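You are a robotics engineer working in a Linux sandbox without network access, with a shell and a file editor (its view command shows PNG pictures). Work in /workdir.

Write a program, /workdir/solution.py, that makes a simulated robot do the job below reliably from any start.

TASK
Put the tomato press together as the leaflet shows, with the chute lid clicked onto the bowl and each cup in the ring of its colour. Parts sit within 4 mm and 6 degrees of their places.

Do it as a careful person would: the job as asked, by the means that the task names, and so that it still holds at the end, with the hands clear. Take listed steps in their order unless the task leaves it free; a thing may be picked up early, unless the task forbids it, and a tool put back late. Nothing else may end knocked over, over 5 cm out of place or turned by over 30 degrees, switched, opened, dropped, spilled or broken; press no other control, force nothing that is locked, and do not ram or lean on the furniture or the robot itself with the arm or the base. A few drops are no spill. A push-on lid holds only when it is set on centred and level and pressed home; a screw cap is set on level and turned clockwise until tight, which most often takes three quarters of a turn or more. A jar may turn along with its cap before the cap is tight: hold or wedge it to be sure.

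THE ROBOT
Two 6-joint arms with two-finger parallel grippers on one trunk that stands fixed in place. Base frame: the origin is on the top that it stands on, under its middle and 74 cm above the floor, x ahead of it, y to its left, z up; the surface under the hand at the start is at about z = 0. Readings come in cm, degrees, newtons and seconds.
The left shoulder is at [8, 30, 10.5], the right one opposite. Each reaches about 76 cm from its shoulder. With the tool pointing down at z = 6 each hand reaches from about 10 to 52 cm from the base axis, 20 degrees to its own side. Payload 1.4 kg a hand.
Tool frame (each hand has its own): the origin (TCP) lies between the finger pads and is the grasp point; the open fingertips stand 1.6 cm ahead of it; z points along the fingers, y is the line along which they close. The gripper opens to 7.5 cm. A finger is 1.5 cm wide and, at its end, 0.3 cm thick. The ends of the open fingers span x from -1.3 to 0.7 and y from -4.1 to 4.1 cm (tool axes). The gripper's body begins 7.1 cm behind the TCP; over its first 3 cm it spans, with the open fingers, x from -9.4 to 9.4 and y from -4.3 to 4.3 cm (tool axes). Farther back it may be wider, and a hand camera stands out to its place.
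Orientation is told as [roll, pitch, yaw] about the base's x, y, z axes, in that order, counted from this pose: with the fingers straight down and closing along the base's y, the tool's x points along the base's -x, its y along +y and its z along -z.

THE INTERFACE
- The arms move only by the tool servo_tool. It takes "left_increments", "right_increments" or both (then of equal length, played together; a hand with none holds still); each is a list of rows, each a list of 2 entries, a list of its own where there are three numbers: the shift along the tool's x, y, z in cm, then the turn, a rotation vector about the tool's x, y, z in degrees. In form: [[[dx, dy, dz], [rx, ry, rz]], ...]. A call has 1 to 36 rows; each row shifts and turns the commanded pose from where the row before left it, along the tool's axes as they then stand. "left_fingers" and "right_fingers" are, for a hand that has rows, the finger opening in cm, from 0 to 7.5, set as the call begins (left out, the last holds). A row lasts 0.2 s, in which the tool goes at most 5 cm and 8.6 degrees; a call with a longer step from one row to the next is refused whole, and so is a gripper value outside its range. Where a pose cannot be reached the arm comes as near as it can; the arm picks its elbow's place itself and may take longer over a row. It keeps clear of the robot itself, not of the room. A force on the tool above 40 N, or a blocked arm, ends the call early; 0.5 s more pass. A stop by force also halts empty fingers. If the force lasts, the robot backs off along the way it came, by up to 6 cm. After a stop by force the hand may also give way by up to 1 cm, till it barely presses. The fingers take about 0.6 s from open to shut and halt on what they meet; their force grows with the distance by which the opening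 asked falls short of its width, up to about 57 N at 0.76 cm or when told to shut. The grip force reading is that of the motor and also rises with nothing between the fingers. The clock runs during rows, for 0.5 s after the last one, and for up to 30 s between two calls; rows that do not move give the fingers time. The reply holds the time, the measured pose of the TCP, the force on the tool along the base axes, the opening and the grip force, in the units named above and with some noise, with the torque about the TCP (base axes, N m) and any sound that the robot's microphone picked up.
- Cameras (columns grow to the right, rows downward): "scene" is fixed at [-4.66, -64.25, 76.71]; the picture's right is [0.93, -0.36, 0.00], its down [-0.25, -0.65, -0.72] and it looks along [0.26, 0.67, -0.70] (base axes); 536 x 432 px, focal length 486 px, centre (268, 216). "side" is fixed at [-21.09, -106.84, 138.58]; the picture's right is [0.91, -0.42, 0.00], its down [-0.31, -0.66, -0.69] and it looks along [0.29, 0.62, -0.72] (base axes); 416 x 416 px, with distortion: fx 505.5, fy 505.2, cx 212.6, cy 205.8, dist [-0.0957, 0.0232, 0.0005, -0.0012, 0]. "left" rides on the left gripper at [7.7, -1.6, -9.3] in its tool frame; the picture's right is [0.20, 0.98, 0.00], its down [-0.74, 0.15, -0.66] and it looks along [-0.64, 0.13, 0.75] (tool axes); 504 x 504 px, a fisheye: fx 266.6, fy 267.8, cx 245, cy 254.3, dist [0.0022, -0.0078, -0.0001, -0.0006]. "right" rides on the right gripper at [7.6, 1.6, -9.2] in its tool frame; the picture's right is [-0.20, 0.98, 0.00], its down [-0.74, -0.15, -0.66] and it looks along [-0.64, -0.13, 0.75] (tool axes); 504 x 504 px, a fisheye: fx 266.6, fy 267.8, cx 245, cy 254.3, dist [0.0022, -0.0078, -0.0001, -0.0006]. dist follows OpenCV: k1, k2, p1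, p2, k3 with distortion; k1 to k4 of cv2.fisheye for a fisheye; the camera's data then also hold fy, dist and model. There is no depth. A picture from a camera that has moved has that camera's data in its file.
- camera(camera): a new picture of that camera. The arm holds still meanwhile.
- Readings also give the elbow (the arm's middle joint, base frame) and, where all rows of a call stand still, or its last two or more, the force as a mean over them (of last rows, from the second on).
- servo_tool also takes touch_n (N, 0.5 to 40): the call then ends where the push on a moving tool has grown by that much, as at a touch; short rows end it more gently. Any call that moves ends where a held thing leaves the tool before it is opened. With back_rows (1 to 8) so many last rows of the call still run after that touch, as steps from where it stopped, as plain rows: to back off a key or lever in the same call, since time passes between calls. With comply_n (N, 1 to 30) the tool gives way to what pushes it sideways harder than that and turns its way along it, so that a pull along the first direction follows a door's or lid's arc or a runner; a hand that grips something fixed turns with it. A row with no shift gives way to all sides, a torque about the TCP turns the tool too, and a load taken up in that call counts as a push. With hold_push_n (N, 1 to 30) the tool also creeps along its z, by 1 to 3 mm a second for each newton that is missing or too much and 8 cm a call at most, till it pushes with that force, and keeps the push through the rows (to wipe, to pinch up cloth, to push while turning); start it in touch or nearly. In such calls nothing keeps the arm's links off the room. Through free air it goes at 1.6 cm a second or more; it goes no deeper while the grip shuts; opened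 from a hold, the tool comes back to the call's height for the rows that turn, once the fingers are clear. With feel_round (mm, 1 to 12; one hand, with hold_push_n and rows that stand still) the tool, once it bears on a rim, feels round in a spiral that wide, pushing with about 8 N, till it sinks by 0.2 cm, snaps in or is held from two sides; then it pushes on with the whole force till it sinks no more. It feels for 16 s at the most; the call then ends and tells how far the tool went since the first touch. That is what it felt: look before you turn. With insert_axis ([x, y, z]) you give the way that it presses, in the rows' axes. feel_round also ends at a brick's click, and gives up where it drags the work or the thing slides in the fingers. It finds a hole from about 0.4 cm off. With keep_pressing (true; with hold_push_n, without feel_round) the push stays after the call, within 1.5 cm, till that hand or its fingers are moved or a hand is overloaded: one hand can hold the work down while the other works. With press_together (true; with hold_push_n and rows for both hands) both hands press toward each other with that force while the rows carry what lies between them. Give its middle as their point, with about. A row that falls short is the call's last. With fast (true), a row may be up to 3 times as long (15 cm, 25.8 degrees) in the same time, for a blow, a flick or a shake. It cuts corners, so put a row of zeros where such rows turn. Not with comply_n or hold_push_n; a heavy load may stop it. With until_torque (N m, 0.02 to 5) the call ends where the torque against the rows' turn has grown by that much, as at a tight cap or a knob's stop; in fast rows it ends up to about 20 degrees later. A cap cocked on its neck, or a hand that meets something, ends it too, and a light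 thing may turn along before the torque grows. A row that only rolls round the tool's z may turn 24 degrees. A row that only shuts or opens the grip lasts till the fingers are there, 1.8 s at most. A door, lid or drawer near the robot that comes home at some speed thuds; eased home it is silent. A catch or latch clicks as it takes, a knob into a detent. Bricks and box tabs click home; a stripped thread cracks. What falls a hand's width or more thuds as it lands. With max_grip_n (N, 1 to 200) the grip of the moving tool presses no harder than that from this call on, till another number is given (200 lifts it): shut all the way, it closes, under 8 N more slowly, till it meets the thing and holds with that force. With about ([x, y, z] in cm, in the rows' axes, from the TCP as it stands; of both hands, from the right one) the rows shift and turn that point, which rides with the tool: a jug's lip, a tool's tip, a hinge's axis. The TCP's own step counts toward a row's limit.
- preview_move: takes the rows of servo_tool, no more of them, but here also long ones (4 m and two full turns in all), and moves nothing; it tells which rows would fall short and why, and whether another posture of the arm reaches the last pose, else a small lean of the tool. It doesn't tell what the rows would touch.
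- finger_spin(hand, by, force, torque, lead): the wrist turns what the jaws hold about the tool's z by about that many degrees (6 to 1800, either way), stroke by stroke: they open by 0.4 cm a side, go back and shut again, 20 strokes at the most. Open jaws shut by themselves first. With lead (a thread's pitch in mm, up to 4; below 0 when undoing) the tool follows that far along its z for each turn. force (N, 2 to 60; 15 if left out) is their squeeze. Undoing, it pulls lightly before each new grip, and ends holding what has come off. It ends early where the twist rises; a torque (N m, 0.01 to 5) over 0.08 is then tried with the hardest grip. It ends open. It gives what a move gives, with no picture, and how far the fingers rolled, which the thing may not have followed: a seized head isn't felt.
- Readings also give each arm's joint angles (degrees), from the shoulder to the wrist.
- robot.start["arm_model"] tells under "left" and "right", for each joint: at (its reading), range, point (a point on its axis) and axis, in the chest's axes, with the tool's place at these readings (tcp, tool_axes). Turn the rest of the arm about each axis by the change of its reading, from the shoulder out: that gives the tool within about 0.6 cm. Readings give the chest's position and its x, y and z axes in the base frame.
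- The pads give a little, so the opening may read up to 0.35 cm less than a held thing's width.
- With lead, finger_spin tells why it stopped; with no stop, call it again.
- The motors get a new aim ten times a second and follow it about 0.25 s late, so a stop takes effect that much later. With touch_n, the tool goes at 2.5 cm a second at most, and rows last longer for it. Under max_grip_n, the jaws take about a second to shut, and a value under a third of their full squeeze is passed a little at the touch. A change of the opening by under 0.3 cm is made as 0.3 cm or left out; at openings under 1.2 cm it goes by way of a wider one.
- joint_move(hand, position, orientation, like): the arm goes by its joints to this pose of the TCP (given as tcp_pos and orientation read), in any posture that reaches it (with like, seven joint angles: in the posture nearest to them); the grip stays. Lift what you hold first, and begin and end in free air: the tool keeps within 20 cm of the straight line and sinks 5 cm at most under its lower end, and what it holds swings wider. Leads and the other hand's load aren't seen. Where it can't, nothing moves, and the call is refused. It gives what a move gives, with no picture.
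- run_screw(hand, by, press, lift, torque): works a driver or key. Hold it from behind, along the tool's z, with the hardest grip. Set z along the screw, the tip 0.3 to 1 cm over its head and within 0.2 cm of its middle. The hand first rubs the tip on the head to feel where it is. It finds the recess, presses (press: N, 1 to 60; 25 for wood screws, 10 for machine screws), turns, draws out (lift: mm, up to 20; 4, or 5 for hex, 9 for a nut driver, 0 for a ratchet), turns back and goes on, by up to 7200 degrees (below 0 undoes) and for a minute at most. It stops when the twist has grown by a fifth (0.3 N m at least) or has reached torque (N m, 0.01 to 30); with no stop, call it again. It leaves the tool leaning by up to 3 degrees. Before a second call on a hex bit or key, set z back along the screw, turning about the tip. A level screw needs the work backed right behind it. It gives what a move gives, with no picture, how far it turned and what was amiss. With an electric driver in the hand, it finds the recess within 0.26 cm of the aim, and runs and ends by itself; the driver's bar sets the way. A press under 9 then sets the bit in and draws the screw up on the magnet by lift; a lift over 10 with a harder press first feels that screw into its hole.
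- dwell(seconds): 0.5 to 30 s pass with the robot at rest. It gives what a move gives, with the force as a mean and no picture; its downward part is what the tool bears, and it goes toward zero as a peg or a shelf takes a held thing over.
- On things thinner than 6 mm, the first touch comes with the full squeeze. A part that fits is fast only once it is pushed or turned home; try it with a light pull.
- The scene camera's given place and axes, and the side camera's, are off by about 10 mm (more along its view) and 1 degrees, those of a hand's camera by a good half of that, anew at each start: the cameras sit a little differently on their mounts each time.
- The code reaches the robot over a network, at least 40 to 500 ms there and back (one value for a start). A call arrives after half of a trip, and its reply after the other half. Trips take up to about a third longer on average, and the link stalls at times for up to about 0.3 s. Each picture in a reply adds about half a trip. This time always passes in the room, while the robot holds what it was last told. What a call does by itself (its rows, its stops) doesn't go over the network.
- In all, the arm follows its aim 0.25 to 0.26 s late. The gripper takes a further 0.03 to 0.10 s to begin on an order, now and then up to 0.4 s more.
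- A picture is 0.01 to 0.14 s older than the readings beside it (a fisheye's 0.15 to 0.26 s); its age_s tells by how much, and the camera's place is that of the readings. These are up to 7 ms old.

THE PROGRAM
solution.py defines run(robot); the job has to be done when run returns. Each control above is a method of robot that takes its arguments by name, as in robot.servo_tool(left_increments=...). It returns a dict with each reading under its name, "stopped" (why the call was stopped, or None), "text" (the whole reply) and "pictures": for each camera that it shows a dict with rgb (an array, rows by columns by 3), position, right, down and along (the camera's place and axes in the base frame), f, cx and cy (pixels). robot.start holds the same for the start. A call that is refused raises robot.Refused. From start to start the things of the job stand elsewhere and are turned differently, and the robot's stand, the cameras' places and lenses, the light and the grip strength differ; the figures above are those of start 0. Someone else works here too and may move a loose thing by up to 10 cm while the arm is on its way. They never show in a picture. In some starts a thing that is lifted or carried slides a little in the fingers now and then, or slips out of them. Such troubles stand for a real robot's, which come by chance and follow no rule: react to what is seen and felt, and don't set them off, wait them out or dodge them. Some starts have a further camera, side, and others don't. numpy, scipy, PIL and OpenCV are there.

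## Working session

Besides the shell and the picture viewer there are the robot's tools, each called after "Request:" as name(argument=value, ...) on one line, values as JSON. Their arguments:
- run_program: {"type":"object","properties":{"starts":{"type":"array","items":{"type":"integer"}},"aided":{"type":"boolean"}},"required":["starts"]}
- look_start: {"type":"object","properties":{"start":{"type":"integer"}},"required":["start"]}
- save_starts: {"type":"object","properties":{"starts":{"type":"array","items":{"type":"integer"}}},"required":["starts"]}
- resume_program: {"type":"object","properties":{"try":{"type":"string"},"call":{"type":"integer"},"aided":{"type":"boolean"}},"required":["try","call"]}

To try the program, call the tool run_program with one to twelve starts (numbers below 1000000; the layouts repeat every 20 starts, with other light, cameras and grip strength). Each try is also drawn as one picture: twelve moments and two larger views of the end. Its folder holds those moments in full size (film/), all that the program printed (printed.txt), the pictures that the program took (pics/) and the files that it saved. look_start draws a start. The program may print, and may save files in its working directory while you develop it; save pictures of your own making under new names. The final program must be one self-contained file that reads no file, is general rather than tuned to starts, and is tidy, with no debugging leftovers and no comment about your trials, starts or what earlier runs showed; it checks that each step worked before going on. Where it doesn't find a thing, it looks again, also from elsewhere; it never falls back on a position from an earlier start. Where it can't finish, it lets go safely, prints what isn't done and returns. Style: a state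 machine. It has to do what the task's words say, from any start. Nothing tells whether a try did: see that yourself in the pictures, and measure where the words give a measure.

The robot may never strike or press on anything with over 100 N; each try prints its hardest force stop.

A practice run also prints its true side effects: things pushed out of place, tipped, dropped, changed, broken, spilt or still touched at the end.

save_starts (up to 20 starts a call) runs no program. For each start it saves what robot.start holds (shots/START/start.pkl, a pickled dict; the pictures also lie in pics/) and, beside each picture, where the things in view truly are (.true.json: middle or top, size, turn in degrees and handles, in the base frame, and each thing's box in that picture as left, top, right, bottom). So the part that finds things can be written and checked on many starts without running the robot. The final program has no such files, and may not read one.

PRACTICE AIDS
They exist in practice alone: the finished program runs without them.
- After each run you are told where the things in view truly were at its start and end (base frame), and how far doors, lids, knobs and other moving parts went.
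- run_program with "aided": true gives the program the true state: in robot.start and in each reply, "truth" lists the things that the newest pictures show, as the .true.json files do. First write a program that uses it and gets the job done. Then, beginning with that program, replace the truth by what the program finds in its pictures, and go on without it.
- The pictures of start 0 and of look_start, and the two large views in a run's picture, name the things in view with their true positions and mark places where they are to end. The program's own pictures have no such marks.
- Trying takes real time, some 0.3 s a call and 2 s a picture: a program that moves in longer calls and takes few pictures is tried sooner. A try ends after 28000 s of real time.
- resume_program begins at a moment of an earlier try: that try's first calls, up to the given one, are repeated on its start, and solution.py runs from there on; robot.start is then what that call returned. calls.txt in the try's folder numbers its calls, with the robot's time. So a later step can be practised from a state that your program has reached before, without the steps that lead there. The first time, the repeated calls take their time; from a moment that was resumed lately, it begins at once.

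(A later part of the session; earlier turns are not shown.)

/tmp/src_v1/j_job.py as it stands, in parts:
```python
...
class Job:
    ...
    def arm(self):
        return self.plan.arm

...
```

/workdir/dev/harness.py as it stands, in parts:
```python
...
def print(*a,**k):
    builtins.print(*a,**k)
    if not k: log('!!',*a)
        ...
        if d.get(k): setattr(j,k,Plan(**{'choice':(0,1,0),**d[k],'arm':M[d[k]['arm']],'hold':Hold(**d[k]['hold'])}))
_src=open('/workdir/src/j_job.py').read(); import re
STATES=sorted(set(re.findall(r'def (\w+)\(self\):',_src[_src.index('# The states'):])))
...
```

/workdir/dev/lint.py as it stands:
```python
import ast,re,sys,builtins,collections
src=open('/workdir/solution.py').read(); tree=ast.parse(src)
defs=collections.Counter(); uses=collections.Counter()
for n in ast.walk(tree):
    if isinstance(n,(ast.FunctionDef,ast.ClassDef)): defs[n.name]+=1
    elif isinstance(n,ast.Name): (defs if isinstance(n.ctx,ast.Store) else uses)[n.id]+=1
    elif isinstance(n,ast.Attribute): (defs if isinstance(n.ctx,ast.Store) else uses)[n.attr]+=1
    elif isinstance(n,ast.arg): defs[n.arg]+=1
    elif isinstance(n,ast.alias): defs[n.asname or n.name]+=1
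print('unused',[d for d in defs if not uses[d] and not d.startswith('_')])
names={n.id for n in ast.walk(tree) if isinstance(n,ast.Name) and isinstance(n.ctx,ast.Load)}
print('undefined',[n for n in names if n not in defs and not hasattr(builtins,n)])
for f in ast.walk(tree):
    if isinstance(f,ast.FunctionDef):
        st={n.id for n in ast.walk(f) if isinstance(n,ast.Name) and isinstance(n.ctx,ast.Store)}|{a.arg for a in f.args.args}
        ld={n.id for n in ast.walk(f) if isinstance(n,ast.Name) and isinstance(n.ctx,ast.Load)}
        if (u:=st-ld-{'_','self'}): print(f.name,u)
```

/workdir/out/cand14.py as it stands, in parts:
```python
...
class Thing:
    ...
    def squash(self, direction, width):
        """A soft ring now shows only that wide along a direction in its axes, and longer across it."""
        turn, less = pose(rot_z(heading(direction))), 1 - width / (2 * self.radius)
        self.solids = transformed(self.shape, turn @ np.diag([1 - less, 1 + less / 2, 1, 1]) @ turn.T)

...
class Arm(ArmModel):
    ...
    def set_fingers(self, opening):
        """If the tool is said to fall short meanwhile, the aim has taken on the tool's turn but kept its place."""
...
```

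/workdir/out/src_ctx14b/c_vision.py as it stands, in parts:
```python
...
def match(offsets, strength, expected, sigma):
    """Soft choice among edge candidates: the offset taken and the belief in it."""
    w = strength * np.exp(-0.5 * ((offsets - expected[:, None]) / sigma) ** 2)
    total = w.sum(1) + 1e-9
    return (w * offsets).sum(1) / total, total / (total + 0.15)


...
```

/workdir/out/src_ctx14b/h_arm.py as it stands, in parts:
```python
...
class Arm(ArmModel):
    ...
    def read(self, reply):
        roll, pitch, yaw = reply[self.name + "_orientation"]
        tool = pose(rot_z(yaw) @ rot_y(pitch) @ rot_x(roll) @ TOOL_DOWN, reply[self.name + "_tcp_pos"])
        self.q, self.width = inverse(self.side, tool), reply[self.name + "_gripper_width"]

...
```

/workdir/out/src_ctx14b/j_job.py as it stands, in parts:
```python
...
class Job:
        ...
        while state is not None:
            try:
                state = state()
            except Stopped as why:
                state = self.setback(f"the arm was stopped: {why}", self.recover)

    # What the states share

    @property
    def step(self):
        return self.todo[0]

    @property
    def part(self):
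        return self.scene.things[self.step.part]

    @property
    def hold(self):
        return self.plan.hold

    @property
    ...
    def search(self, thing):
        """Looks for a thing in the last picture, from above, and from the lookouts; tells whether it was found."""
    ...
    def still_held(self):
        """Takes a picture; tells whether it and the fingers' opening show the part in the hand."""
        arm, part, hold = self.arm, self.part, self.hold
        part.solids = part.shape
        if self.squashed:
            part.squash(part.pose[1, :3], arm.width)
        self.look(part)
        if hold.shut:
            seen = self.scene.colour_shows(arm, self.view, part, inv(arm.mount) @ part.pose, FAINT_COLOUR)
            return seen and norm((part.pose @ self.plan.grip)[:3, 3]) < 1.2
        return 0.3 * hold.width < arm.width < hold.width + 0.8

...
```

```bash
cd /workdir && python - <<'E'
import glob,re
for d in sorted(glob.glob('runs/05[0-5]_start*')):
    try: L=open(d+'/log.txt').read().split('\n')
    except FileNotFoundError: continue
    for i,l in enumerate(L):
        if re.match(r'enter #\d+ seal \d',l):
            w=None
            for j in range(i+1,i+8):
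                m=re.search(r' w ([\d.]+)',L[j])
                if m: w=m.group(1)
                if 'look' in L[j]: sc=re.search(r'seal [\d./]+ d[\d.]+ a[\d.]+',L[j]); sc=sc and sc.group(0)
                if 'inhand' in L[j]:
                    print(d[5:],w,sc,L[j].strip()); break
E
```

```text
050_start122 3.97 seal 0.28/49 d0.20 a5.7 inhand 0.03 0.04 -0.11 -1.97 3.63 2.71 | off seat 0.06 -0.09 2.22 tilt 0.3 yaw 9.9
050_start124 4.0 seal 0.19/81 d0.28 a1.5 inhand -0.02 -0.02 -0.08 -4.17 -3.03 1.35 | off seat 0.15 -0.03 2.19 tilt 0.5 yaw -80.5
050_start126 3.96 seal 0.32/31 d0.15 a1.5 inhand -0.16 0.09 -0.10 -3.38 -2.73 1.59 | off seat -0.08 -0.09 2.06 tilt 0.5 yaw -49.6
050_start127 3.97 seal 0.29/58 d0.32 a0.9 inhand -0.04 0.00 -0.06 -2.43 -3.82 2.12 | off seat -0.11 -0.09 1.94 tilt 0.4 yaw -109.8
050_start128 4.05 seal 0.26/67 d0.19 a1.2 inhand 0.07 0.10 -0.15 -3.59 1.89 1.16 | off seat 0.16 -0.11 2.24 tilt 0.2 yaw -20.2
050_start129 3.94 seal 0.23/76 d0.26 a2.2 inhand 0.05 0.14 -0.06 -3.51 1.41 2.17 | off seat -0.01 0.12 2.59 tilt 0.7 yaw -9.9
050_start130 3.97 seal 0.27/66 d0.30 a1.7 inhand -0.02 -0.05 -0.15 3.93 4.47 -1.90 | off seat 0.08 -0.07 2.12 tilt 0.1 yaw 159.6
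050_start131 4.03 seal 0.18/71 d0.28 a1.2 inhand -0.09 0.02 -0.16 -4.40 2.20 1.43 | off seat 0.21 -0.01 2.08 tilt 0.2 yaw -30.2
050_start132 4.03 seal 0.28/54 d0.31 a3.0 inhand 0.01 -0.04 -0.06 2.71 -3.98 1.34 | off seat 0.03 -0.11 2.16 tilt 0.4 yaw -179.9
050_start133 3.96 seal 0.29/58 d0.20 a2.5 inhand -0.09 -0.05 -0.19 -1.52 -4.78 1.33 | off seat 0.07 -0.11 2.02 tilt 0.3 yaw -90.1
050_start134 3.97 seal 0.30/53 d0.34 a2.2 inhand -0.01 0.05 -0.07 4.61 -1.47 -1.86 | off seat 0.01 -0.10 2.20 tilt 0.4 yaw -119.9
050_start140 3.98 seal 0.26/59 d0.29 a3.1 inhand -0.02 -0.01 -0.09 -3.93 2.48 1.11 | off seat 0.14 0.02 2.05 tilt 0.3 yaw -19.8
051_start134 4.26 seal 0.77/48 d0.07 a3.8 inhand -0.04 -0.01 -0.08 0.90 -0.94 -1.89 | off seat -0.06 -0.11 1.98 tilt 4.0 yaw -120.2
053_start141 4.19 seal 0.58/54 d0.10 a0.5 inhand -0.04 -0.01 -0.03 -0.74 -4.61 4.02 | off seat 0.04 0.04 1.93 tilt 0.3 yaw -119.6
053_start142 4.2 seal 0.80/62 d0.01 a4.5 inhand 0.04 -0.01 -0.15 -0.35 0.21 0.73 | off seat 0.19 0.08 2.19 tilt 4.9 yaw 179.8
053_start143 4.2 seal 0.77/71 d0.27 a6.5 inhand -0.02 -0.04 -0.86 -0.05 1.03 1.96 | off seat -0.01 0.23 1.87 tilt 6.4 yaw -140.1
053_start144 4.28 seal 0.82/64 d0.14 a4.8 inhand 0.03 -0.42 -0.11 -1.13 0.32 -0.33 | off seat 0.25 0.08 1.98 tilt 5.2 yaw 139.4
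053_start145 4.19 seal 0.79/60 d0.14 a6.4 inhand 0.00 -0.07 -0.19 0.01 1.38 1.09 | off seat 0.05 0.13 1.90 tilt 6.6 yaw -120.0
053_start146 4.18 seal 0.67/51 d0.05 a0.4 inhand -0.01 -0.00 0.00 -2.31 -3.62 1.29 | off seat 0.13 -0.21 2.02 tilt 0.2 yaw -80.1
053_start147 4.26 seal 0.76/57 d0.05 a3.8 inhand -0.11 0.03 -0.09 0.16 -0.77 2.60 | off seat 0.12 -0.22 2.04 tilt 3.9 yaw -110.2
053_start148 4.22 seal 0.77/31 d0.03 a0.1 inhand 0.06 0.10 -0.07 -2.65 1.00 0.81 | off seat -0.05 0.00 2.22 tilt 0.5 yaw -9.8
053_start149 4.21 seal 0.81/70 d0.07 a4.3 inhand 0.05 0.19 -0.10 0.33 -0.40 -0.35 | off seat 0.21 0.05 2.01 tilt 4.6 yaw 9.7
053_start150 4.2 seal 0.81/71 d0.13 a4.7 inhand -0.02 0.02 -0.18 -0.55 -0.24 -1.27 | off seat 0.06 0.19 2.15 tilt 4.9 yaw -110.2
053_start151 4.23 seal 0.73/64 d0.06 a6.8 inhand -0.05 0.11 -0.20 2.07 0.49 1.64 | off seat 0.01 -0.16 2.08 tilt 6.9 yaw -49.9
053_start152 4.15 seal 0.75/72 d0.64 a2.0 inhand 0.21 0.25 0.20 1.36 -3.05 -3.08 | off seat -0.12 -0.51 2.47 tilt 2.1 yaw -163.8
055_start185 4.2 seal 0.83/63 d0.10 a4.6 inhand -0.05 -0.07 -0.16 -0.04 -0.61 1.48 | off seat 0.06 0.09 2.14 tilt 4.7 yaw -89.7
055_start186 4.12 seal 0.70/64 d0.54 a0.6 inhand -0.02 -0.04 -0.04 -4.52 -2.35 -0.10 | off seat -0.04 -0.12 1.99 tilt 0.4 yaw -60.0
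055_start187 4.22 seal 0.78/65 d0.15 a5.9 inhand -0.09 -0.03 -0.17 0.58 1.38 0.74 | off seat 0.23 -0.05 1.88 tilt 5.5 yaw -120.2
055_start188 4.25 seal 0.84/50 d0.07 a5.1 inhand 0.11 0.17 -0.17 0.92 -1.05 2.15 | off seat -0.01 -0.01 2.11 tilt 5.2 yaw -30.6
055_start189 4.21 seal 0.78/65 d0.05 a4.6 inhand -0.01 0.12 -0.10 0.78 -0.45 1.82 | off seat 0.12 0.02 2.06 tilt 4.7 yaw 0.0
055_start190 4.18 seal 0.89/59 d0.30 a4.9 inhand 0.17 -0.26 -0.16 0.11 -0.44 -1.93 | off seat -0.12 0.17 2.12 tilt 4.9 yaw 160.4
055_start191 4.25 seal 0.83/74 d0.01 a4.4 inhand -0.02 -0.01 -0.13 0.08 -0.05 -0.43 | off seat -0.01 -0.09 2.26 tilt 4.3 yaw -20.0
055_start192 4.14 seal 0.76/64 d0.66 a1.9 inhand 0.14 0.22 0.24 1.30 -2.71 -3.18 | off seat -0.13 -0.58 2.27 tilt 2.4 yaw -174.4
055_start193 4.16 seal 0.66/37 d0.21 a0.3 inhand -0.00 0.03 -0.08 -2.27 2.29 0.71 | off seat -0.00 -0.17 2.31 tilt 0.3 yaw -19.7
055_start194 4.19 seal 0.61/54 d0.05 a0.5 inhand -0.03 -0.06 -0.01 4.82 -0.94 -0.45 | off seat -0.01 0.02 1.92 tilt 0.6 yaw -150.5
055_start195 4.12 seal 0.71/79 d0.90 a1.4 inhand -0.09 -0.70 0.25 -3.14 1.78 -1.66 | off seat -0.21 -0.43 2.51 tilt 1.6 yaw -31.4
055_start195 4.18 seal 0.83/63 d0.04 a5.0 inhand 0.05 -0.00 -0.08 -0.70 -0.53 1.10 | off seat -0.01 -0.02 2.01 tilt 5.1 yaw 100.3
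055_start196 4.14 seal 0.65/25 d0.16 a0.2 inhand 0.11 0.06 -0.11 1.86 -3.51 -1.51 | off seat 0.04 -0.05 1.91 tilt 0.2 yaw -110.3
```

```bash
cd /workdir && export OMP_NUM_THREADS=1 OPENBLAS_NUM_THREADS=1 && python - <<'E'
p='src/j_job.py'
s=open(p).read()
old='''    @property
    def squashed(self):
        """Whether a soft ring is oval in the fingers, as it is unless something in it holds them apart."""
        return self.hold.shut > 0 and self.arm.width < self.hold.shut + 0.17
'''
new='''    def squashed(self, slack=0.0):
        """Whether a soft ring is oval in the fingers, as it is unless something in it holds them apart."""
        return self.hold.shut > 0 and self.arm.width < self.hold.shut + slack
'''
assert s.count(old)==1; s=s.replace(old,new)
old='''        if self.squashed:
            part.squash('''
assert s.count(old)==1; s=s.replace(old,'''        if self.squashed():
            part.squash(''')
old='''        if self.squashed:
            arm.set_fingers(hold.firm)'''
assert s.count(old)==1; s=s.replace(old,'''        if self.squashed(slack=0.17):
            arm.set_fingers(hold.firm)''')
open(p,'w').write(s)
E
python dev/build.py /workdir/solution.py && python dev/lint.py; diff out/cand14.py solution.py; cp solution.py out/cand15.py; python -c "import ast;ast.parse(open('/workdir/solution.py').read());print('ok')"
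```

```text
2396 lines
unused []
undefined ['refusal', 'why']
1833,1834c1833
<     @property
<     def squashed(self):
---
>     def squashed(self, slack=0.0):
1836c1835
<         return self.hold.shut > 0 and self.arm.width < self.hold.shut + 0.17
---
>         return self.hold.shut > 0 and self.arm.width < self.hold.shut + slack
2036c2035
<         if self.squashed:
---
>         if self.squashed():
2216c2215
<         if self.squashed:
---
>         if self.squashed(slack=0.17):
ok
```

Request:
run_program(starts=[160,161,162,163,164,165,166,167,168,169,170,171])

```text
start 160: the program ran to its end; ended at 612 s after 251 calls; force stops 0; side effects: none; picture: runs/056_start160/film.png
truly, at the start (base frame, cm): tomato press base middle [33.2, 8.8, 7.5], turned -86.0 degrees; green skin cup middle [21.4, -11.8, 3.9], turned 87.0 degrees; red sauce cup middle [24.9, -22.2, 3.9], turned -86.0 degrees; press bowl middle [37.2, 46.3, 3.5], turned -86.0 degrees; shaft seal middle [23.4, 28.2, 1.0], turned -86.0 degrees; wiper cage middle [38.1, 30.5, 3.6], turned 17.0 degrees; sieve basket middle [19.8, 45.9, 4.2], turned -115.0 degrees; press auger middle [22.9, -34.3, 4.1], turned -12.0 degrees; feed funnel middle [40.6, -29.0, 2.2], turned -86.0 degrees; tomato pusher middle [20.9, 35.2, 4.4], turned 107.0 degrees; chute lid middle [36.8, -15.9, 4.7], turned 91.0 degrees; white drying tray middle [33.3, -21.7, 0.6], turned -86.0 degrees; green drying tray middle [31.5, 38.7, 0.6], turned -86.0 degrees; press leaflet middle [60.4, 10.5, 13.3], turned -86.0 degrees
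truly, at the end (base frame, cm): tomato press base middle [33.2, 8.8, 7.5], turned -86.0 degrees; green skin cup middle [26.4, 14.1, 4.0], turned 115.0 degrees; red sauce cup middle [27.2, 2.8, 4.0], turned -113.0 degrees; press bowl middle [35.9, 8.9, 13.1], turned -87.0 degrees; shaft seal middle [36.2, 9.0, 11.1], turned -22.0 degrees; wiper cage middle [36.4, 8.9, 13.7], turned -27.0 degrees; sieve basket middle [36.2, 9.1, 14.3], turned 101.0 degrees; press auger middle [36.2, 9.0, 15.6], turned -29.0 degrees; feed funnel middle [36.3, 9.0, 24.5], turned -77.0 degrees; tomato pusher middle [36.3, 9.0, 23.7], turned -11.0 degrees; chute lid middle [36.3, 9.0, 19.7], turned 106.0 degrees; white drying tray middle [33.3, -21.7, 0.6], turned -86.0 degrees; green drying tray middle [31.5, 38.7, 0.6], turned -86.0 degrees; press leaflet middle [60.4, 10.5, 13.3], turned -86.0 degrees
pusher: the arm was stopped: there is no clear way
The press is put together.

start 161: the program ran to its end; ended at 659 s after 269 calls; force stops 0; side effects: none; picture: runs/056_start161/film.png
truly, at the start (base frame, cm): tomato press base middle [33.2, 8.8, 7.5], turned -86.0 degrees; green skin cup middle [29.0, -13.0, 3.9], turned -136.0 degrees; red sauce cup middle [27.8, -24.3, 3.9], turned -86.0 degrees; press bowl middle [35.0, 46.7, 3.5], turned -83.0 degrees; shaft seal middle [25.7, 26.6, 1.0], turned -17.0 degrees; wiper cage middle [36.2, 29.5, 3.6], turned -164.0 degrees; sieve basket middle [20.0, 46.5, 4.2], turned -83.0 degrees; press auger middle [18.1, -31.3, 3.7], turned 160.0 degrees; feed funnel middle [47.3, -34.6, 2.2], turned -105.0 degrees; tomato pusher middle [21.2, 36.2, 4.4], turned -83.0 degrees; chute lid middle [42.6, -15.8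, 4.7], turned -86.0 degrees; white drying tray middle [36.4, -23.7, 0.6], turned -86.0 degrees; green drying tray middle [29.8, 38.8, 0.6], turned -83.0 degrees; press leaflet middle [60.1, 9.8, 13.3], turned -90.0 degrees
truly, at the end (base frame, cm): tomato press base middle [33.2, 8.8, 7.5], turned -86.0 degrees; green skin cup middle [26.5, 14.3, 4.0], turned -65.0 degrees; red sauce cup middle [27.2, 2.8, 4.0], turned -90.0 degrees; press bowl middle [35.8, 8.9, 13.1], turned -87.0 degrees; shaft seal middle [36.2, 8.9, 11.1], turned 58.0 degrees; wiper cage middle [36.3, 8.9, 13.7], turned 154.0 degrees; sieve basket middle [36.3, 9.0, 14.3], turned 143.0 degrees; press auger middle [36.2, 9.0, 15.6], turned -147.0 degrees; feed funnel middle [36.2, 8.9, 24.5], turned -10.0 degrees; tomato pusher middle [36.3, 9.0, 23.7], turned -112.0 degrees; chute lid middle [36.3, 9.0, 19.7], turned -68.0 degrees; white drying tray middle [36.4, -23.7, 0.6], turned -86.0 degrees; green drying tray middle [29.8, 38.8, 0.6], turned -83.0 degrees
green cup: it isn't where it was
auger: no grip takes it from where it is to its seat
The press is put together.

start 162: the program ran to its end; ended at 527 s after 216 calls; force stops 0; side effects: none; picture: runs/056_start162/film.png
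truly, at the start (base frame, cm): tomato press base middle [33.2, -1.2, 7.5], turned -86.0 degrees; green skin cup middle [27.8, -20.4, 3.9], turned 24.0 degrees; red sauce cup middle [25.0, -31.8, 3.9], turned -92.0 degrees; press bowl middle [37.6, 35.9, 3.5], turned -86.0 degrees; shaft seal middle [28.7, 18.8, 1.0], turned 92.0 degrees; wiper cage middle [39.4, 20.4, 3.6], turned -86.0 degrees; sieve basket middle [21.1, 39.3, 4.2], turned -156.0 degrees; press auger middle [27.6, -42.5, 4.1], turned 72.0 degrees; feed funnel middle [42.5, -44.1, 2.2], turned 13.0 degrees; tomato pusher middle [19.9, 18.9, 4.4], turned -151.0 degrees; chute lid middle [40.6, -25.0, 4.7], turned -92.0 degrees; white drying tray middle [33.5, -32.1, 0.6], turned -92.0 degrees; green drying tray middle [31.9, 28.3, 0.6], turned -86.0 degrees; press leaflet middle [60.1, -0.1, 13.3], turned -90.0 degrees
truly, at the end (base frame, cm): tomato press base middle [33.2, -1.2, 7.5], turned -86.0 degrees; green skin cup middle [26.6, 4.2, 4.0], turned 87.0 degrees; red sauce cup middle [27.2, -7.4, 4.0], turned -105.0 degrees; press bowl middle [35.8, -1.1, 13.1], turned -87.0 degrees; shaft seal middle [36.2, -1.1, 11.1], turned 14.0 degrees; wiper cage middle [36.2, -1.2, 13.7], turned -86.0 degrees; sieve basket middle [36.1, -1.0, 14.3], turned 49.0 degrees; press auger middle [36.3, -1.0, 15.6], turned -146.0 degrees; feed funnel middle [36.2, -1.1, 24.5], turned 114.0 degrees; tomato pusher middle [36.2, -1.1, 23.7], turned -179.0 degrees; chute lid middle [36.2, -1.1, 19.7], turned -76.0 degrees; green drying tray middle [31.9, 28.3, 0.6], turned -86.0 degrees; white drying tray middle [33.5, -32.1, 0.6], turned -92.0 degrees
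The press is put together.

start 163: the program ran to its end; ended at 619 s after 257 calls; force stops 0; side effects: none; picture: runs/056_start163/film.png
truly, at the start (base frame, cm): tomato press base middle [33.2, 18.8, 7.5], turned -86.0 degrees; green skin cup middle [27.1, -4.9, 3.9], turned -84.0 degrees; red sauce cup middle [27.9, -18.0, 3.9], turned 29.0 degrees; press bowl middle [38.2, 55.5, 3.5], turned -88.0 degrees; shaft seal middle [20.3, 35.6, 1.0], turned -45.0 degrees; wiper cage middle [36.0, 40.2, 3.6], turned -84.0 degrees; sieve basket middle [23.2, 56.6, 4.2], turned -88.0 degrees; press auger middle [11.2, -17.2, 3.7], turned 180.0 degrees; feed funnel middle [44.9, -24.0, 2.2], turned 172.0 degrees; tomato pusher middle [23.5, 46.3, 4.4], turned -88.0 degrees; chute lid middle [42.6, -6.0, 4.7], turned -84.0 degrees; white drying tray middle [36.5, -14.0, 0.6], turned -84.0 degrees; press leaflet middle [59.8, 22.6, 13.3], turned -90.0 degrees; green drying tray middle [32.3, 48.1, 0.6], turned -88.0 degrees
truly, at the end (base frame, cm): tomato press base middle [33.2, 18.8, 7.5], turned -86.0 degrees; green skin cup middle [26.6, 24.1, 4.0], turned -78.0 degrees; red sauce cup middle [27.3, 12.7, 4.0], turned 29.0 degrees; press bowl middle [35.9, 19.0, 13.1], turned -87.0 degrees; shaft seal middle [36.2, 19.0, 11.1], turned -132.0 degrees; wiper cage middle [36.4, 19.0, 13.7], turned -146.0 degrees; sieve basket middle [36.4, 19.1, 14.3], turned -162.0 degrees; press auger middle [36.2, 19.0, 15.6], turned -88.0 degrees; feed funnel middle [36.3, 19.0, 24.5], turned -178.0 degrees; tomato pusher middle [36.3, 19.1, 23.7], turned 139.0 degrees; chute lid middle [36.3, 19.0, 19.7], turned -65.0 degrees; green drying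 tray middle [32.3, 48.1, 0.6], turned -88.0 degrees; white drying tray middle [36.5, -14.0, 0.6], turned -84.0 degrees; press leaflet middle [59.8, 22.6, 13.3], turned -90.0 degrees
seal: no grip takes it from where it is to its seat
The press is put together.

start 164: the program ran to its end; ended at 592 s after 243 calls; force stops 0; side effects: none; picture: runs/056_start164/film.png
truly, at the start (base frame, cm): tomato press base middle [32.6, 9.0, 7.5], turned -88.0 degrees; green skin cup middle [23.5, -14.1, 3.9], turned 12.0 degrees; red sauce cup middle [26.9, -25.3, 3.9], turned -86.0 degrees; press bowl middle [37.6, 45.8, 3.5], turned -86.0 degrees; shaft seal middle [30.1, 35.5, 1.0], turned 173.0 degrees; wiper cage middle [39.4, 30.3, 3.6], turned -86.0 degrees; sieve basket middle [20.4, 46.6, 4.2], turned 71.0 degrees; press auger middle [30.7, -34.9, 4.1], turned -86.0 degrees; feed funnel middle [45.4, -33.3, 2.2], turned 41.0 degrees; tomato pusher middle [20.2, 26.4, 4.4], turned 22.0 degrees; chute lid middle [41.7, -16.9, 4.7], turned -86.0 degrees; white drying tray middle [35.4, -24.7, 0.6], turned -86.0 degrees; green drying tray middle [31.9, 38.2, 0.6], turned -86.0 degrees; press leaflet middle [60.4, 10.5, 13.3], turned -86.0 degrees
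truly, at the end (base frame, cm): tomato press base middle [32.6, 9.0, 7.5], turned -88.0 degrees; green skin cup middle [26.0, 14.7, 4.0], turned 36.0 degrees; red sauce cup middle [26.3, 3.1, 4.0], turned -99.0 degrees; press bowl middle [35.2, 9.0, 13.1], turned -89.0 degrees; shaft seal middle [35.6, 9.1, 11.1], turned 173.0 degrees; wiper cage middle [35.7, 9.0, 13.7], turned -89.0 degrees; sieve basket middle [35.7, 9.2, 14.3], turned -72.0 degrees; press auger middle [35.7, 9.1, 15.6], turned -87.0 degrees; feed funnel middle [35.7, 9.0, 24.5], turned 145.0 degrees; tomato pusher middle [35.7, 9.1, 23.7], turned 9.0 degrees; chute lid middle [35.7, 9.0, 19.7], turned -68.0 degrees; white drying tray middle [35.4, -24.7, 0.6], turned -86.0 degrees; green drying tray middle [31.9, 38.2, 0.6], turned -86.0 degrees
The press is put together.

start 165: the program ran to its end; ended at 666 s after 252 calls; force stops 0; side effects: none; picture: runs/056_start165/film.png
truly, at the start (base frame, cm): tomato press base middle [32.3, 14.0, 7.5], turned -86.0 degrees; green skin cup middle [24.0, -11.4, 3.9], turned 67.0 degrees; red sauce cup middle [31.8, -29.9, 3.9], turned -170.0 degrees; press bowl middle [37.6, 50.9, 3.5], turned -86.0 degrees; shaft seal middle [22.1, 34.8, 1.0], turned -175.0 degrees; wiper cage middle [39.4, 35.4, 3.6], turned -86.0 degrees; sieve basket middle [22.6, 51.5, 4.2], turned -86.0 degrees; press auger middle [16.4, -24.1, 3.7], turned 120.0 degrees; feed funnel middle [47.4, -27.6, 2.2], turned -85.0 degrees; tomato pusher middle [23.2, 41.2, 4.4], turned -86.0 degrees; chute lid middle [41.4, -9.6, 4.7], turned -84.0 degrees; white drying tray middle [35.3, -17.6, 0.6], turned -84.0 degrees; green drying tray middle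 [31.9, 43.3, 0.6], turned -86.0 degrees; press leaflet middle [60.5, 16.1, 13.3], turned -91.0 degrees
truly, at the end (base frame, cm): tomato press base middle [32.3, 14.0, 7.5], turned -86.0 degrees; green skin cup middle [25.5, 19.2, 4.0], turned 80.0 degrees; red sauce cup middle [26.4, 7.9, 4.0], turned -136.0 degrees; press bowl middle [34.8, 14.2, 13.1], turned -87.0 degrees; shaft seal middle [35.2, 14.2, 11.1], turned 128.0 degrees; wiper cage middle [35.2, 14.1, 13.7], turned -86.0 degrees; sieve basket middle [35.2, 14.3, 14.3], turned 145.0 degrees; press auger middle [35.3, 14.2, 15.6], turned -144.0 degrees; feed funnel middle [35.1, 14.2, 24.5], turned 6.0 degrees; tomato pusher middle [35.1, 14.2, 23.7], turned 127.0 degrees; chute lid middle [35.2, 14.2, 19.7], turned -70.0 degrees; green drying tray middle [31.9, 43.3, 0.6], turned -86.0 degrees; white drying tray middle [35.3, -17.6, 0.6], turned -84.0 degrees; press leaflet middle [60.5, 16.1, 13.3], turned -91.0 degrees
seal: no grip takes it from where it is to its seat
The press is put together.

start 166: the program ran to its end; ended at 522 s after 185 calls; force stops 0; side effects: none; picture: runs/056_start166/film.png
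truly, at the start (base frame, cm): tomato press base middle [32.5, 18.6, 7.5], turned -88.0 degrees; green skin cup middle [26.5, -1.2, 3.9], turned -86.0 degrees; red sauce cup middle [27.7, -19.9, 3.9], turned -116.0 degrees; press bowl middle [37.6, 55.9, 3.5], turned -86.0 degrees; shaft seal middle [29.8, 43.4, 1.0], turned -175.0 degrees; wiper cage middle [39.4, 40.4, 3.6], turned -86.0 degrees; sieve basket middle [22.6, 56.5, 4.2], turned -86.0 degrees; press auger middle [6.9, -10.8, 3.7], turned 139.0 degrees; feed funnel middle [41.9, -22.4, 2.2], turned -157.0 degrees; tomato pusher middle [23.2, 46.2, 4.4], turned -86.0 degrees; chute lid middle [41.9, -2.8, 4.7], turned -86.0 degrees; green drying tray middle [31.9, 48.3, 0.6], turned -86.0 degrees; white drying tray middle [35.6, -10.6, 0.6], turned -86.0 degrees
truly, at the end (base frame, cm): tomato press base middle [32.5, 18.6, 7.5], turned -88.0 degrees; green skin cup middle [25.8, 24.1, 4.0], turned -76.0 degrees; red sauce cup middle [26.4, 12.5, 4.0], turned -124.0 degrees; press bowl middle [35.1, 18.6, 13.1], turned -87.0 degrees; shaft seal middle [35.4, 18.8, 11.1], turned 176.0 degrees; wiper cage middle [35.4, 18.7, 13.7], turned -147.0 degrees; sieve basket middle [35.3, 18.9, 14.3], turned -156.0 degrees; press auger middle [35.5, 18.8, 15.6], turned -154.0 degrees; feed funnel middle [41.9, -22.4, 2.2], turned -157.0 degrees; tomato pusher middle [23.2, 46.2, 4.4], turned -86.0 degrees; chute lid middle [41.0, 1.6, 5.2], turned -119.0 degrees; white drying tray middle [35.6, -10.6, 0.6], turned -86.0 degrees; green drying tray middle [31.9, 48.3, 0.6], turned -86.0 degrees
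bowl: it slid in the fingers
lid: the arm was stopped: stopped in row 12 (left hand): the held thing left the tool; the commanded pose is now the measured one
lid: it isn't in the fingers
lid: no grip takes it from where it is to its seat
lid: this hand can't take it as it stands
lid: no grip takes it from where it is to its seat
Not put in place: lid, funnel, pusher.

start 167: the program ran to its end; ended at 616 s after 240 calls; force stops 0; side effects: none; picture: runs/056_start167/film.png
truly, at the start (base frame, cm): tomato press base middle [33.2, 8.8, 7.5], turned -86.0 degrees; green skin cup middle [25.9, -10.5, 3.9], turned 139.0 degrees; red sauce cup middle [25.7, -22.3, 3.9], turned -85.0 degrees; press bowl middle [37.6, 45.9, 3.5], turned -86.0 degrees; shaft seal middle [29.7, 34.4, 1.0], turned -93.0 degrees; wiper cage middle [39.4, 30.4, 3.6], turned -86.0 degrees; sieve basket middle [20.3, 49.3, 4.2], turned -2.0 degrees; press auger middle [23.3, -31.8, 4.1], turned -171.0 degrees; feed funnel middle [41.7, -28.7, 2.2], turned -85.0 degrees; tomato pusher middle [21.9, 37.6, 4.4], turned -37.0 degrees; chute lid middle [40.4, -13.6, 4.7], turned -85.0 degrees; white drying tray middle [34.2, -21.6, 0.6], turned -85.0 degrees; green drying tray middle [31.9, 38.3, 0.6], turned -86.0 degrees; press leaflet middle [60.4, 10.5, 13.3], turned -86.0 degrees
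truly, at the end (base frame, cm): tomato press base middle [33.2, 8.8, 7.5], turned -86.0 degrees; green skin cup middle [26.5, 14.2, 4.0], turned 158.0 degrees; red sauce cup middle [27.1, 2.7, 4.0], turned -120.0 degrees; press bowl middle [35.9, 9.0, 13.1], turned -87.0 degrees; shaft seal middle [36.2, 9.0, 11.1], turned -126.0 degrees; wiper cage middle [36.3, 9.0, 13.7], turned -87.0 degrees; sieve basket middle [36.1, 9.0, 14.3], turned -141.0 degrees; press auger middle [36.3, 9.0, 15.6], turned -86.0 degrees; feed funnel middle [36.3, 9.1, 24.5], turned -79.0 degrees; tomato pusher middle [36.4, 9.0, 23.7], turned -171.0 degrees; chute lid middle [36.3, 9.0, 19.7], turned -78.0 degrees; green drying tray middle [31.9, 38.3, 0.6], turned -86.0 degrees; white drying tray middle [34.2, -21.6, 0.6], turned -85.0 degrees; press leaflet middle [60.4, 10.5, 13.3], turned -86.0 degrees
The press is put together.

start 168: the program ran to its end; ended at 544 s after 233 calls; force stops 0; side effects: none; picture: runs/056_start168/film.png
truly, at the start (base frame, cm): tomato press base middle [33.2, 18.8, 7.5], turned -86.0 degrees; green skin cup middle [25.9, -7.4, 3.9], turned 85.0 degrees; red sauce cup middle [30.6, -19.0, 3.9], turned 130.0 degrees; press bowl middle [35.8, 56.2, 3.5], turned -92.0 degrees; shaft seal middle [19.0, 40.7, 1.0], turned -38.0 degrees; wiper cage middle [36.2, 40.6, 3.6], turned -92.0 degrees; sieve basket middle [19.4, 60.5, 4.2], turned -51.0 degrees; press auger middle [10.6, -11.3, 3.7], turned -142.0 degrees; feed funnel middle [46.0, -21.7, 2.2], turned 152.0 degrees; tomato pusher middle [20.6, 47.8, 4.4], turned -92.0 degrees; chute lid middle [39.2, -4.6, 4.7], turned 149.0 degrees; press leaflet middle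 [59.8, 26.9, 13.3], turned -87.0 degrees; white drying tray middle [35.6, -10.6, 0.6], turned -86.0 degrees; green drying tray middle [29.4, 49.2, 0.6], turned -92.0 degrees
truly, at the end (base frame, cm): tomato press base middle [33.2, 18.8, 7.5], turned -86.0 degrees; green skin cup middle [26.6, 24.1, 4.0], turned 93.0 degrees; red sauce cup middle [27.2, 12.8, 4.0], turned 142.0 degrees; press bowl middle [35.8, 19.0, 13.1], turned -86.0 degrees; shaft seal middle [36.1, 19.0, 11.1], turned 3.0 degrees; wiper cage middle [36.2, 19.0, 13.7], turned -147.0 degrees; sieve basket middle [36.0, 19.0, 14.3], turned -117.0 degrees; press auger middle [36.2, 19.0, 15.6], turned -85.0 degrees; feed funnel middle [36.2, 19.1, 24.5], turned 160.0 degrees; tomato pusher middle [36.2, 19.2, 23.7], turned 123.0 degrees; chute lid middle [36.2, 19.1, 19.7], turned 171.0 degrees; green drying tray middle [29.4, 49.2, 0.6], turned -92.0 degrees; press leaflet middle [59.8, 26.9, 13.3], turned -87.0 degrees; white drying tray middle [35.6, -10.6, 0.6], turned -86.0 degrees
The press is put together.

start 169: the program ran to its end; ended at 575 s after 230 calls; force stops 0; side effects: none; picture: runs/056_start169/film.png
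truly, at the start (base frame, cm): tomato press base middle [33.2, 8.8, 7.5], turned -86.0 degrees; green skin cup middle [27.5, -10.7, 3.9], turned 22.0 degrees; red sauce cup middle [25.9, -20.6, 3.9], turned -90.0 degrees; press bowl middle [36.2, 46.1, 3.5], turned -85.0 degrees; shaft seal middle [25.7, 27.3, 1.0], turned 31.0 degrees; wiper cage middle [38.4, 30.6, 3.6], turned -85.0 degrees; sieve basket middle [20.9, 48.5, 4.2], turned -16.0 degrees; press auger middle [23.4, -31.9, 4.1], turned -58.0 degrees; feed funnel middle [36.2, -30.3, 2.2], turned 87.0 degrees; tomato pusher middle [22.0, 36.0, 4.4], turned -85.0 degrees; chute lid middle [41.2, -13.2, 4.7], turned -90.0 degrees; white drying tray middle [34.4, -20.6, 0.6], turned -90.0 degrees; green drying tray middle [30.7, 38.4, 0.6], turned -85.0 degrees; press leaflet middle [60.4, 10.5, 13.3], turned -86.0 degrees
truly, at the end (base frame, cm): tomato press base middle [33.2, 8.8, 7.5], turned -86.0 degrees; green skin cup middle [26.5, 14.1, 4.0], turned 32.0 degrees; red sauce cup middle [27.2, 2.8, 4.0], turned -105.0 degrees; press bowl middle [35.7, 9.0, 13.1], turned -87.0 degrees; shaft seal middle [36.2, 9.0, 11.1], turned 109.0 degrees; wiper cage middle [36.2, 8.9, 13.7], turned -86.0 degrees; sieve basket middle [36.2, 9.0, 14.3], turned -141.0 degrees; press auger middle [36.2, 9.0, 15.6], turned -25.0 degrees; feed funnel middle [36.1, 9.0, 24.5], turned 109.0 degrees; tomato pusher middle [36.1, 9.0, 23.7], turned -80.0 degrees; chute lid middle [36.2, 9.0, 19.7], turned -82.0 degrees; green drying tray middle [30.7, 38.4, 0.6], turned -85.0 degrees; white drying tray middle [34.4, -20.6, 0.6], turned -90.0 degrees; press leaflet middle [60.4, 10.5, 13.3], turned -86.0 degrees
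sieve: it isn't where it was
The press is put together.

start 170: the program ran to its end; ended at 533 s after 227 calls; force stops 0; side effects: none; picture: runs/056_start170/film.png
truly, at the start (base frame, cm): tomato press base middle [38.2, -26.2, 7.5], turned -86.0 degrees; green skin cup middle [35.7, -43.9, 3.9], turned 93.0 degrees; red sauce cup middle [13.1, -59.6, 3.5], turned -35.0 degrees; press bowl middle [40.0, 11.8, 3.5], turned -84.0 degrees; shaft seal middle [30.2, -7.7, 1.0], turned 89.0 degrees; wiper cage middle [42.1, -5.1, 3.6], turned 30.0 degrees; sieve basket middle [25.0, 11.8, 4.2], turned -84.0 degrees; press auger middle [33.9, -59.1, 4.1], turned 136.0 degrees; feed funnel middle [52.3, -62.9, 2.2], turned 31.0 degrees; tomato pusher middle [23.7, -0.1, 4.4], turned -40.0 degrees; chute lid middle [46.9, -47.8, 4.7], turned -86.0 degrees; white drying tray middle [40.6, -55.6, 0.6], turned -86.0 degrees; green drying tray middle [34.6, 4.0, 0.6], turned -84.0 degrees
truly, at the end (base frame, cm): tomato press base middle [38.2, -26.2, 7.5], turned -86.0 degrees; green skin cup middle [31.6, -20.8, 4.0], turned 124.0 degrees; red sauce cup middle [32.2, -32.3, 4.0], turned 54.0 degrees; press bowl middle [40.8, -26.0, 13.1], turned -86.0 degrees; shaft seal middle [41.1, -26.0, 11.1], turned 59.0 degrees; wiper cage middle [41.2, -26.0, 13.7], turned 34.0 degrees; sieve basket middle [41.0, -26.1, 14.3], turned -119.0 degrees; press auger middle [41.2, -26.0, 15.6], turned -147.0 degrees; feed funnel middle [41.1, -26.0, 24.5], turned 60.0 degrees; tomato pusher middle [41.1, -26.0, 23.7], turned -133.0 degrees; chute lid middle [41.2, -26.0, 19.7], turned -61.0 degrees; white drying tray middle [40.6, -55.6,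 0.6], turned -86.0 degrees; green drying tray middle [34.7, 4.0, 0.6], turned -84.0 degrees
The press is put together.

start 171: the program ran to its end; ended at 630 s after 227 calls; force stops 0; side effects: none; picture: runs/056_start171/film.png
truly, at the start (base frame, cm): tomato press base middle [31.8, 8.9, 7.5], turned -88.0 degrees; green skin cup middle [24.1, -12.7, 3.9], turned -88.0 degrees; red sauce cup middle [24.5, -22.7, 3.9], turned -88.0 degrees; press bowl middle [37.3, 46.1, 3.5], turned -88.0 degrees; shaft seal middle [27.8, 28.1, 1.0], turned -178.0 degrees; wiper cage middle [38.7, 30.5, 3.6], turned -88.0 degrees; sieve basket middle [22.3, 47.2, 4.2], turned -88.0 degrees; press auger middle [28.4, -34.7, 4.1], turned 31.0 degrees; feed funnel middle [43.5, -33.2, 2.2], turned -50.0 degrees; tomato pusher middle [20.3, 36.7, 4.4], turned 81.0 degrees; chute lid middle [39.5, -14.7, 4.7], turned -88.0 degrees; white drying tray middle [33.0, -22.3, 0.6], turned -88.0 degrees; green drying tray middle [31.4, 38.7, 0.6], turned -88.0 degrees; press leaflet middle [60.6, 4.1, 13.3], turned -86.0 degrees
truly, at the end (base frame, cm): tomato press base middle [31.8, 8.9, 7.5], turned -88.0 degrees; green skin cup middle [25.1, 14.6, 4.0], turned -79.0 degrees; red sauce cup middle [25.5, 2.9, 4.0], turned -110.0 degrees; press bowl middle [34.3, 9.1, 13.1], turned -89.0 degrees; shaft seal middle [34.7, 9.0, 11.1], turned -120.0 degrees; wiper cage middle [34.8, 9.0, 13.7], turned -89.0 degrees; sieve basket middle [34.7, 9.1, 14.3], turned 135.0 degrees; press auger middle [34.8, 9.0, 15.6], turned 33.0 degrees; feed funnel middle [34.8, 9.1, 24.5], turned 65.0 degrees; tomato pusher middle [34.8, 9.0, 23.7], turned 54.0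 degrees; chute lid middle [34.8, 9.1, 19.7], turned -71.0 degrees; white drying tray middle [33.0, -22.3, 0.6], turned -88.0 degrees; green drying tray middle [31.4, 38.7, 0.6], turned -88.0 degrees
The press is put together.
```

```bash
cd /workdir; ls runs/056_start166 runs/056_start166/film; ls runs/056_start166/pics | tail -30; tail -40 runs/056_start166/calls.txt; cat runs/056_start166/printed.txt
```

```text
runs/056_start166:
calls.txt
film
film.png
pics
printed.txt
solution.py

runs/056_start166/film:
00_0s.png
01_34s.png
02_71s.png
03_97s.png
04_124s.png
05_159s.png
06_209s.png
07_247s.png
08_296s.png
09_353s.png
10_421s.png
11_522s.png
163_left.json
163_left.png
169_left.json
169_left.png
172_left.json
172_left.png
174_left.json
174_left.png
179_left.json
179_left.png
181_left.json
181_left.png
184_left.json
184_left.png
192_left.json
192_left.png
194_left.json
194_left.png
197_left.json
197_left.png
202_left.json
202_left.png
206_left.json
206_left.png
208_left.json
208_left.png
214_right.json
214_right.png
218_right.json
218_right.png
146 383.1 s servo_tool
147 384.9 s servo_tool
148 385.9 s servo_tool
149 387.8 s servo_tool
150 387.8 s camera
151 395.9 s servo_tool
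152 396.0 s camera
153 399.5 s servo_tool
154 399.6 s camera
155 402.4 s servo_tool
156 403.7 s servo_tool
157 405.5 s servo_tool
158 407.3 s servo_tool
159 408.5 s servo_tool
160 409.6 s servo_tool
161 411.4 s servo_tool
162 411.5 s camera
163 420.4 s servo_tool
164 420.5 s camera
165 423.3 s servo_tool
166 423.4 s camera
167 425.5 s servo_tool
168 427.7 s servo_tool
169 429.4 s servo_tool
170 431.3 s servo_tool
171 431.4 s camera
172 436.8 s servo_tool
173 438.7 s servo_tool
174 439.5 s joint_move
175 439.6 s camera
176 442.0 s servo_tool
177 442.1 s camera
178 468.6 s servo_tool
179 470.1 s servo_tool
180 478.3 s servo_tool
181 482.3 s servo_tool
182 482.4 s camera
183 520.2 s servo_tool
184 521.7 s servo_tool
185 521.8 s camera
bowl: it slid in the fingers
lid: the arm was stopped: stopped in row 12 (left hand): the held thing left the tool; the commanded pose is now the measured one
lid: it isn't in the fingers
lid: no grip takes it from where it is to its seat
lid: this hand can't take it as it stands
lid: no grip takes it from where it is to its seat
Not put in place: lid, funnel, pusher.
```

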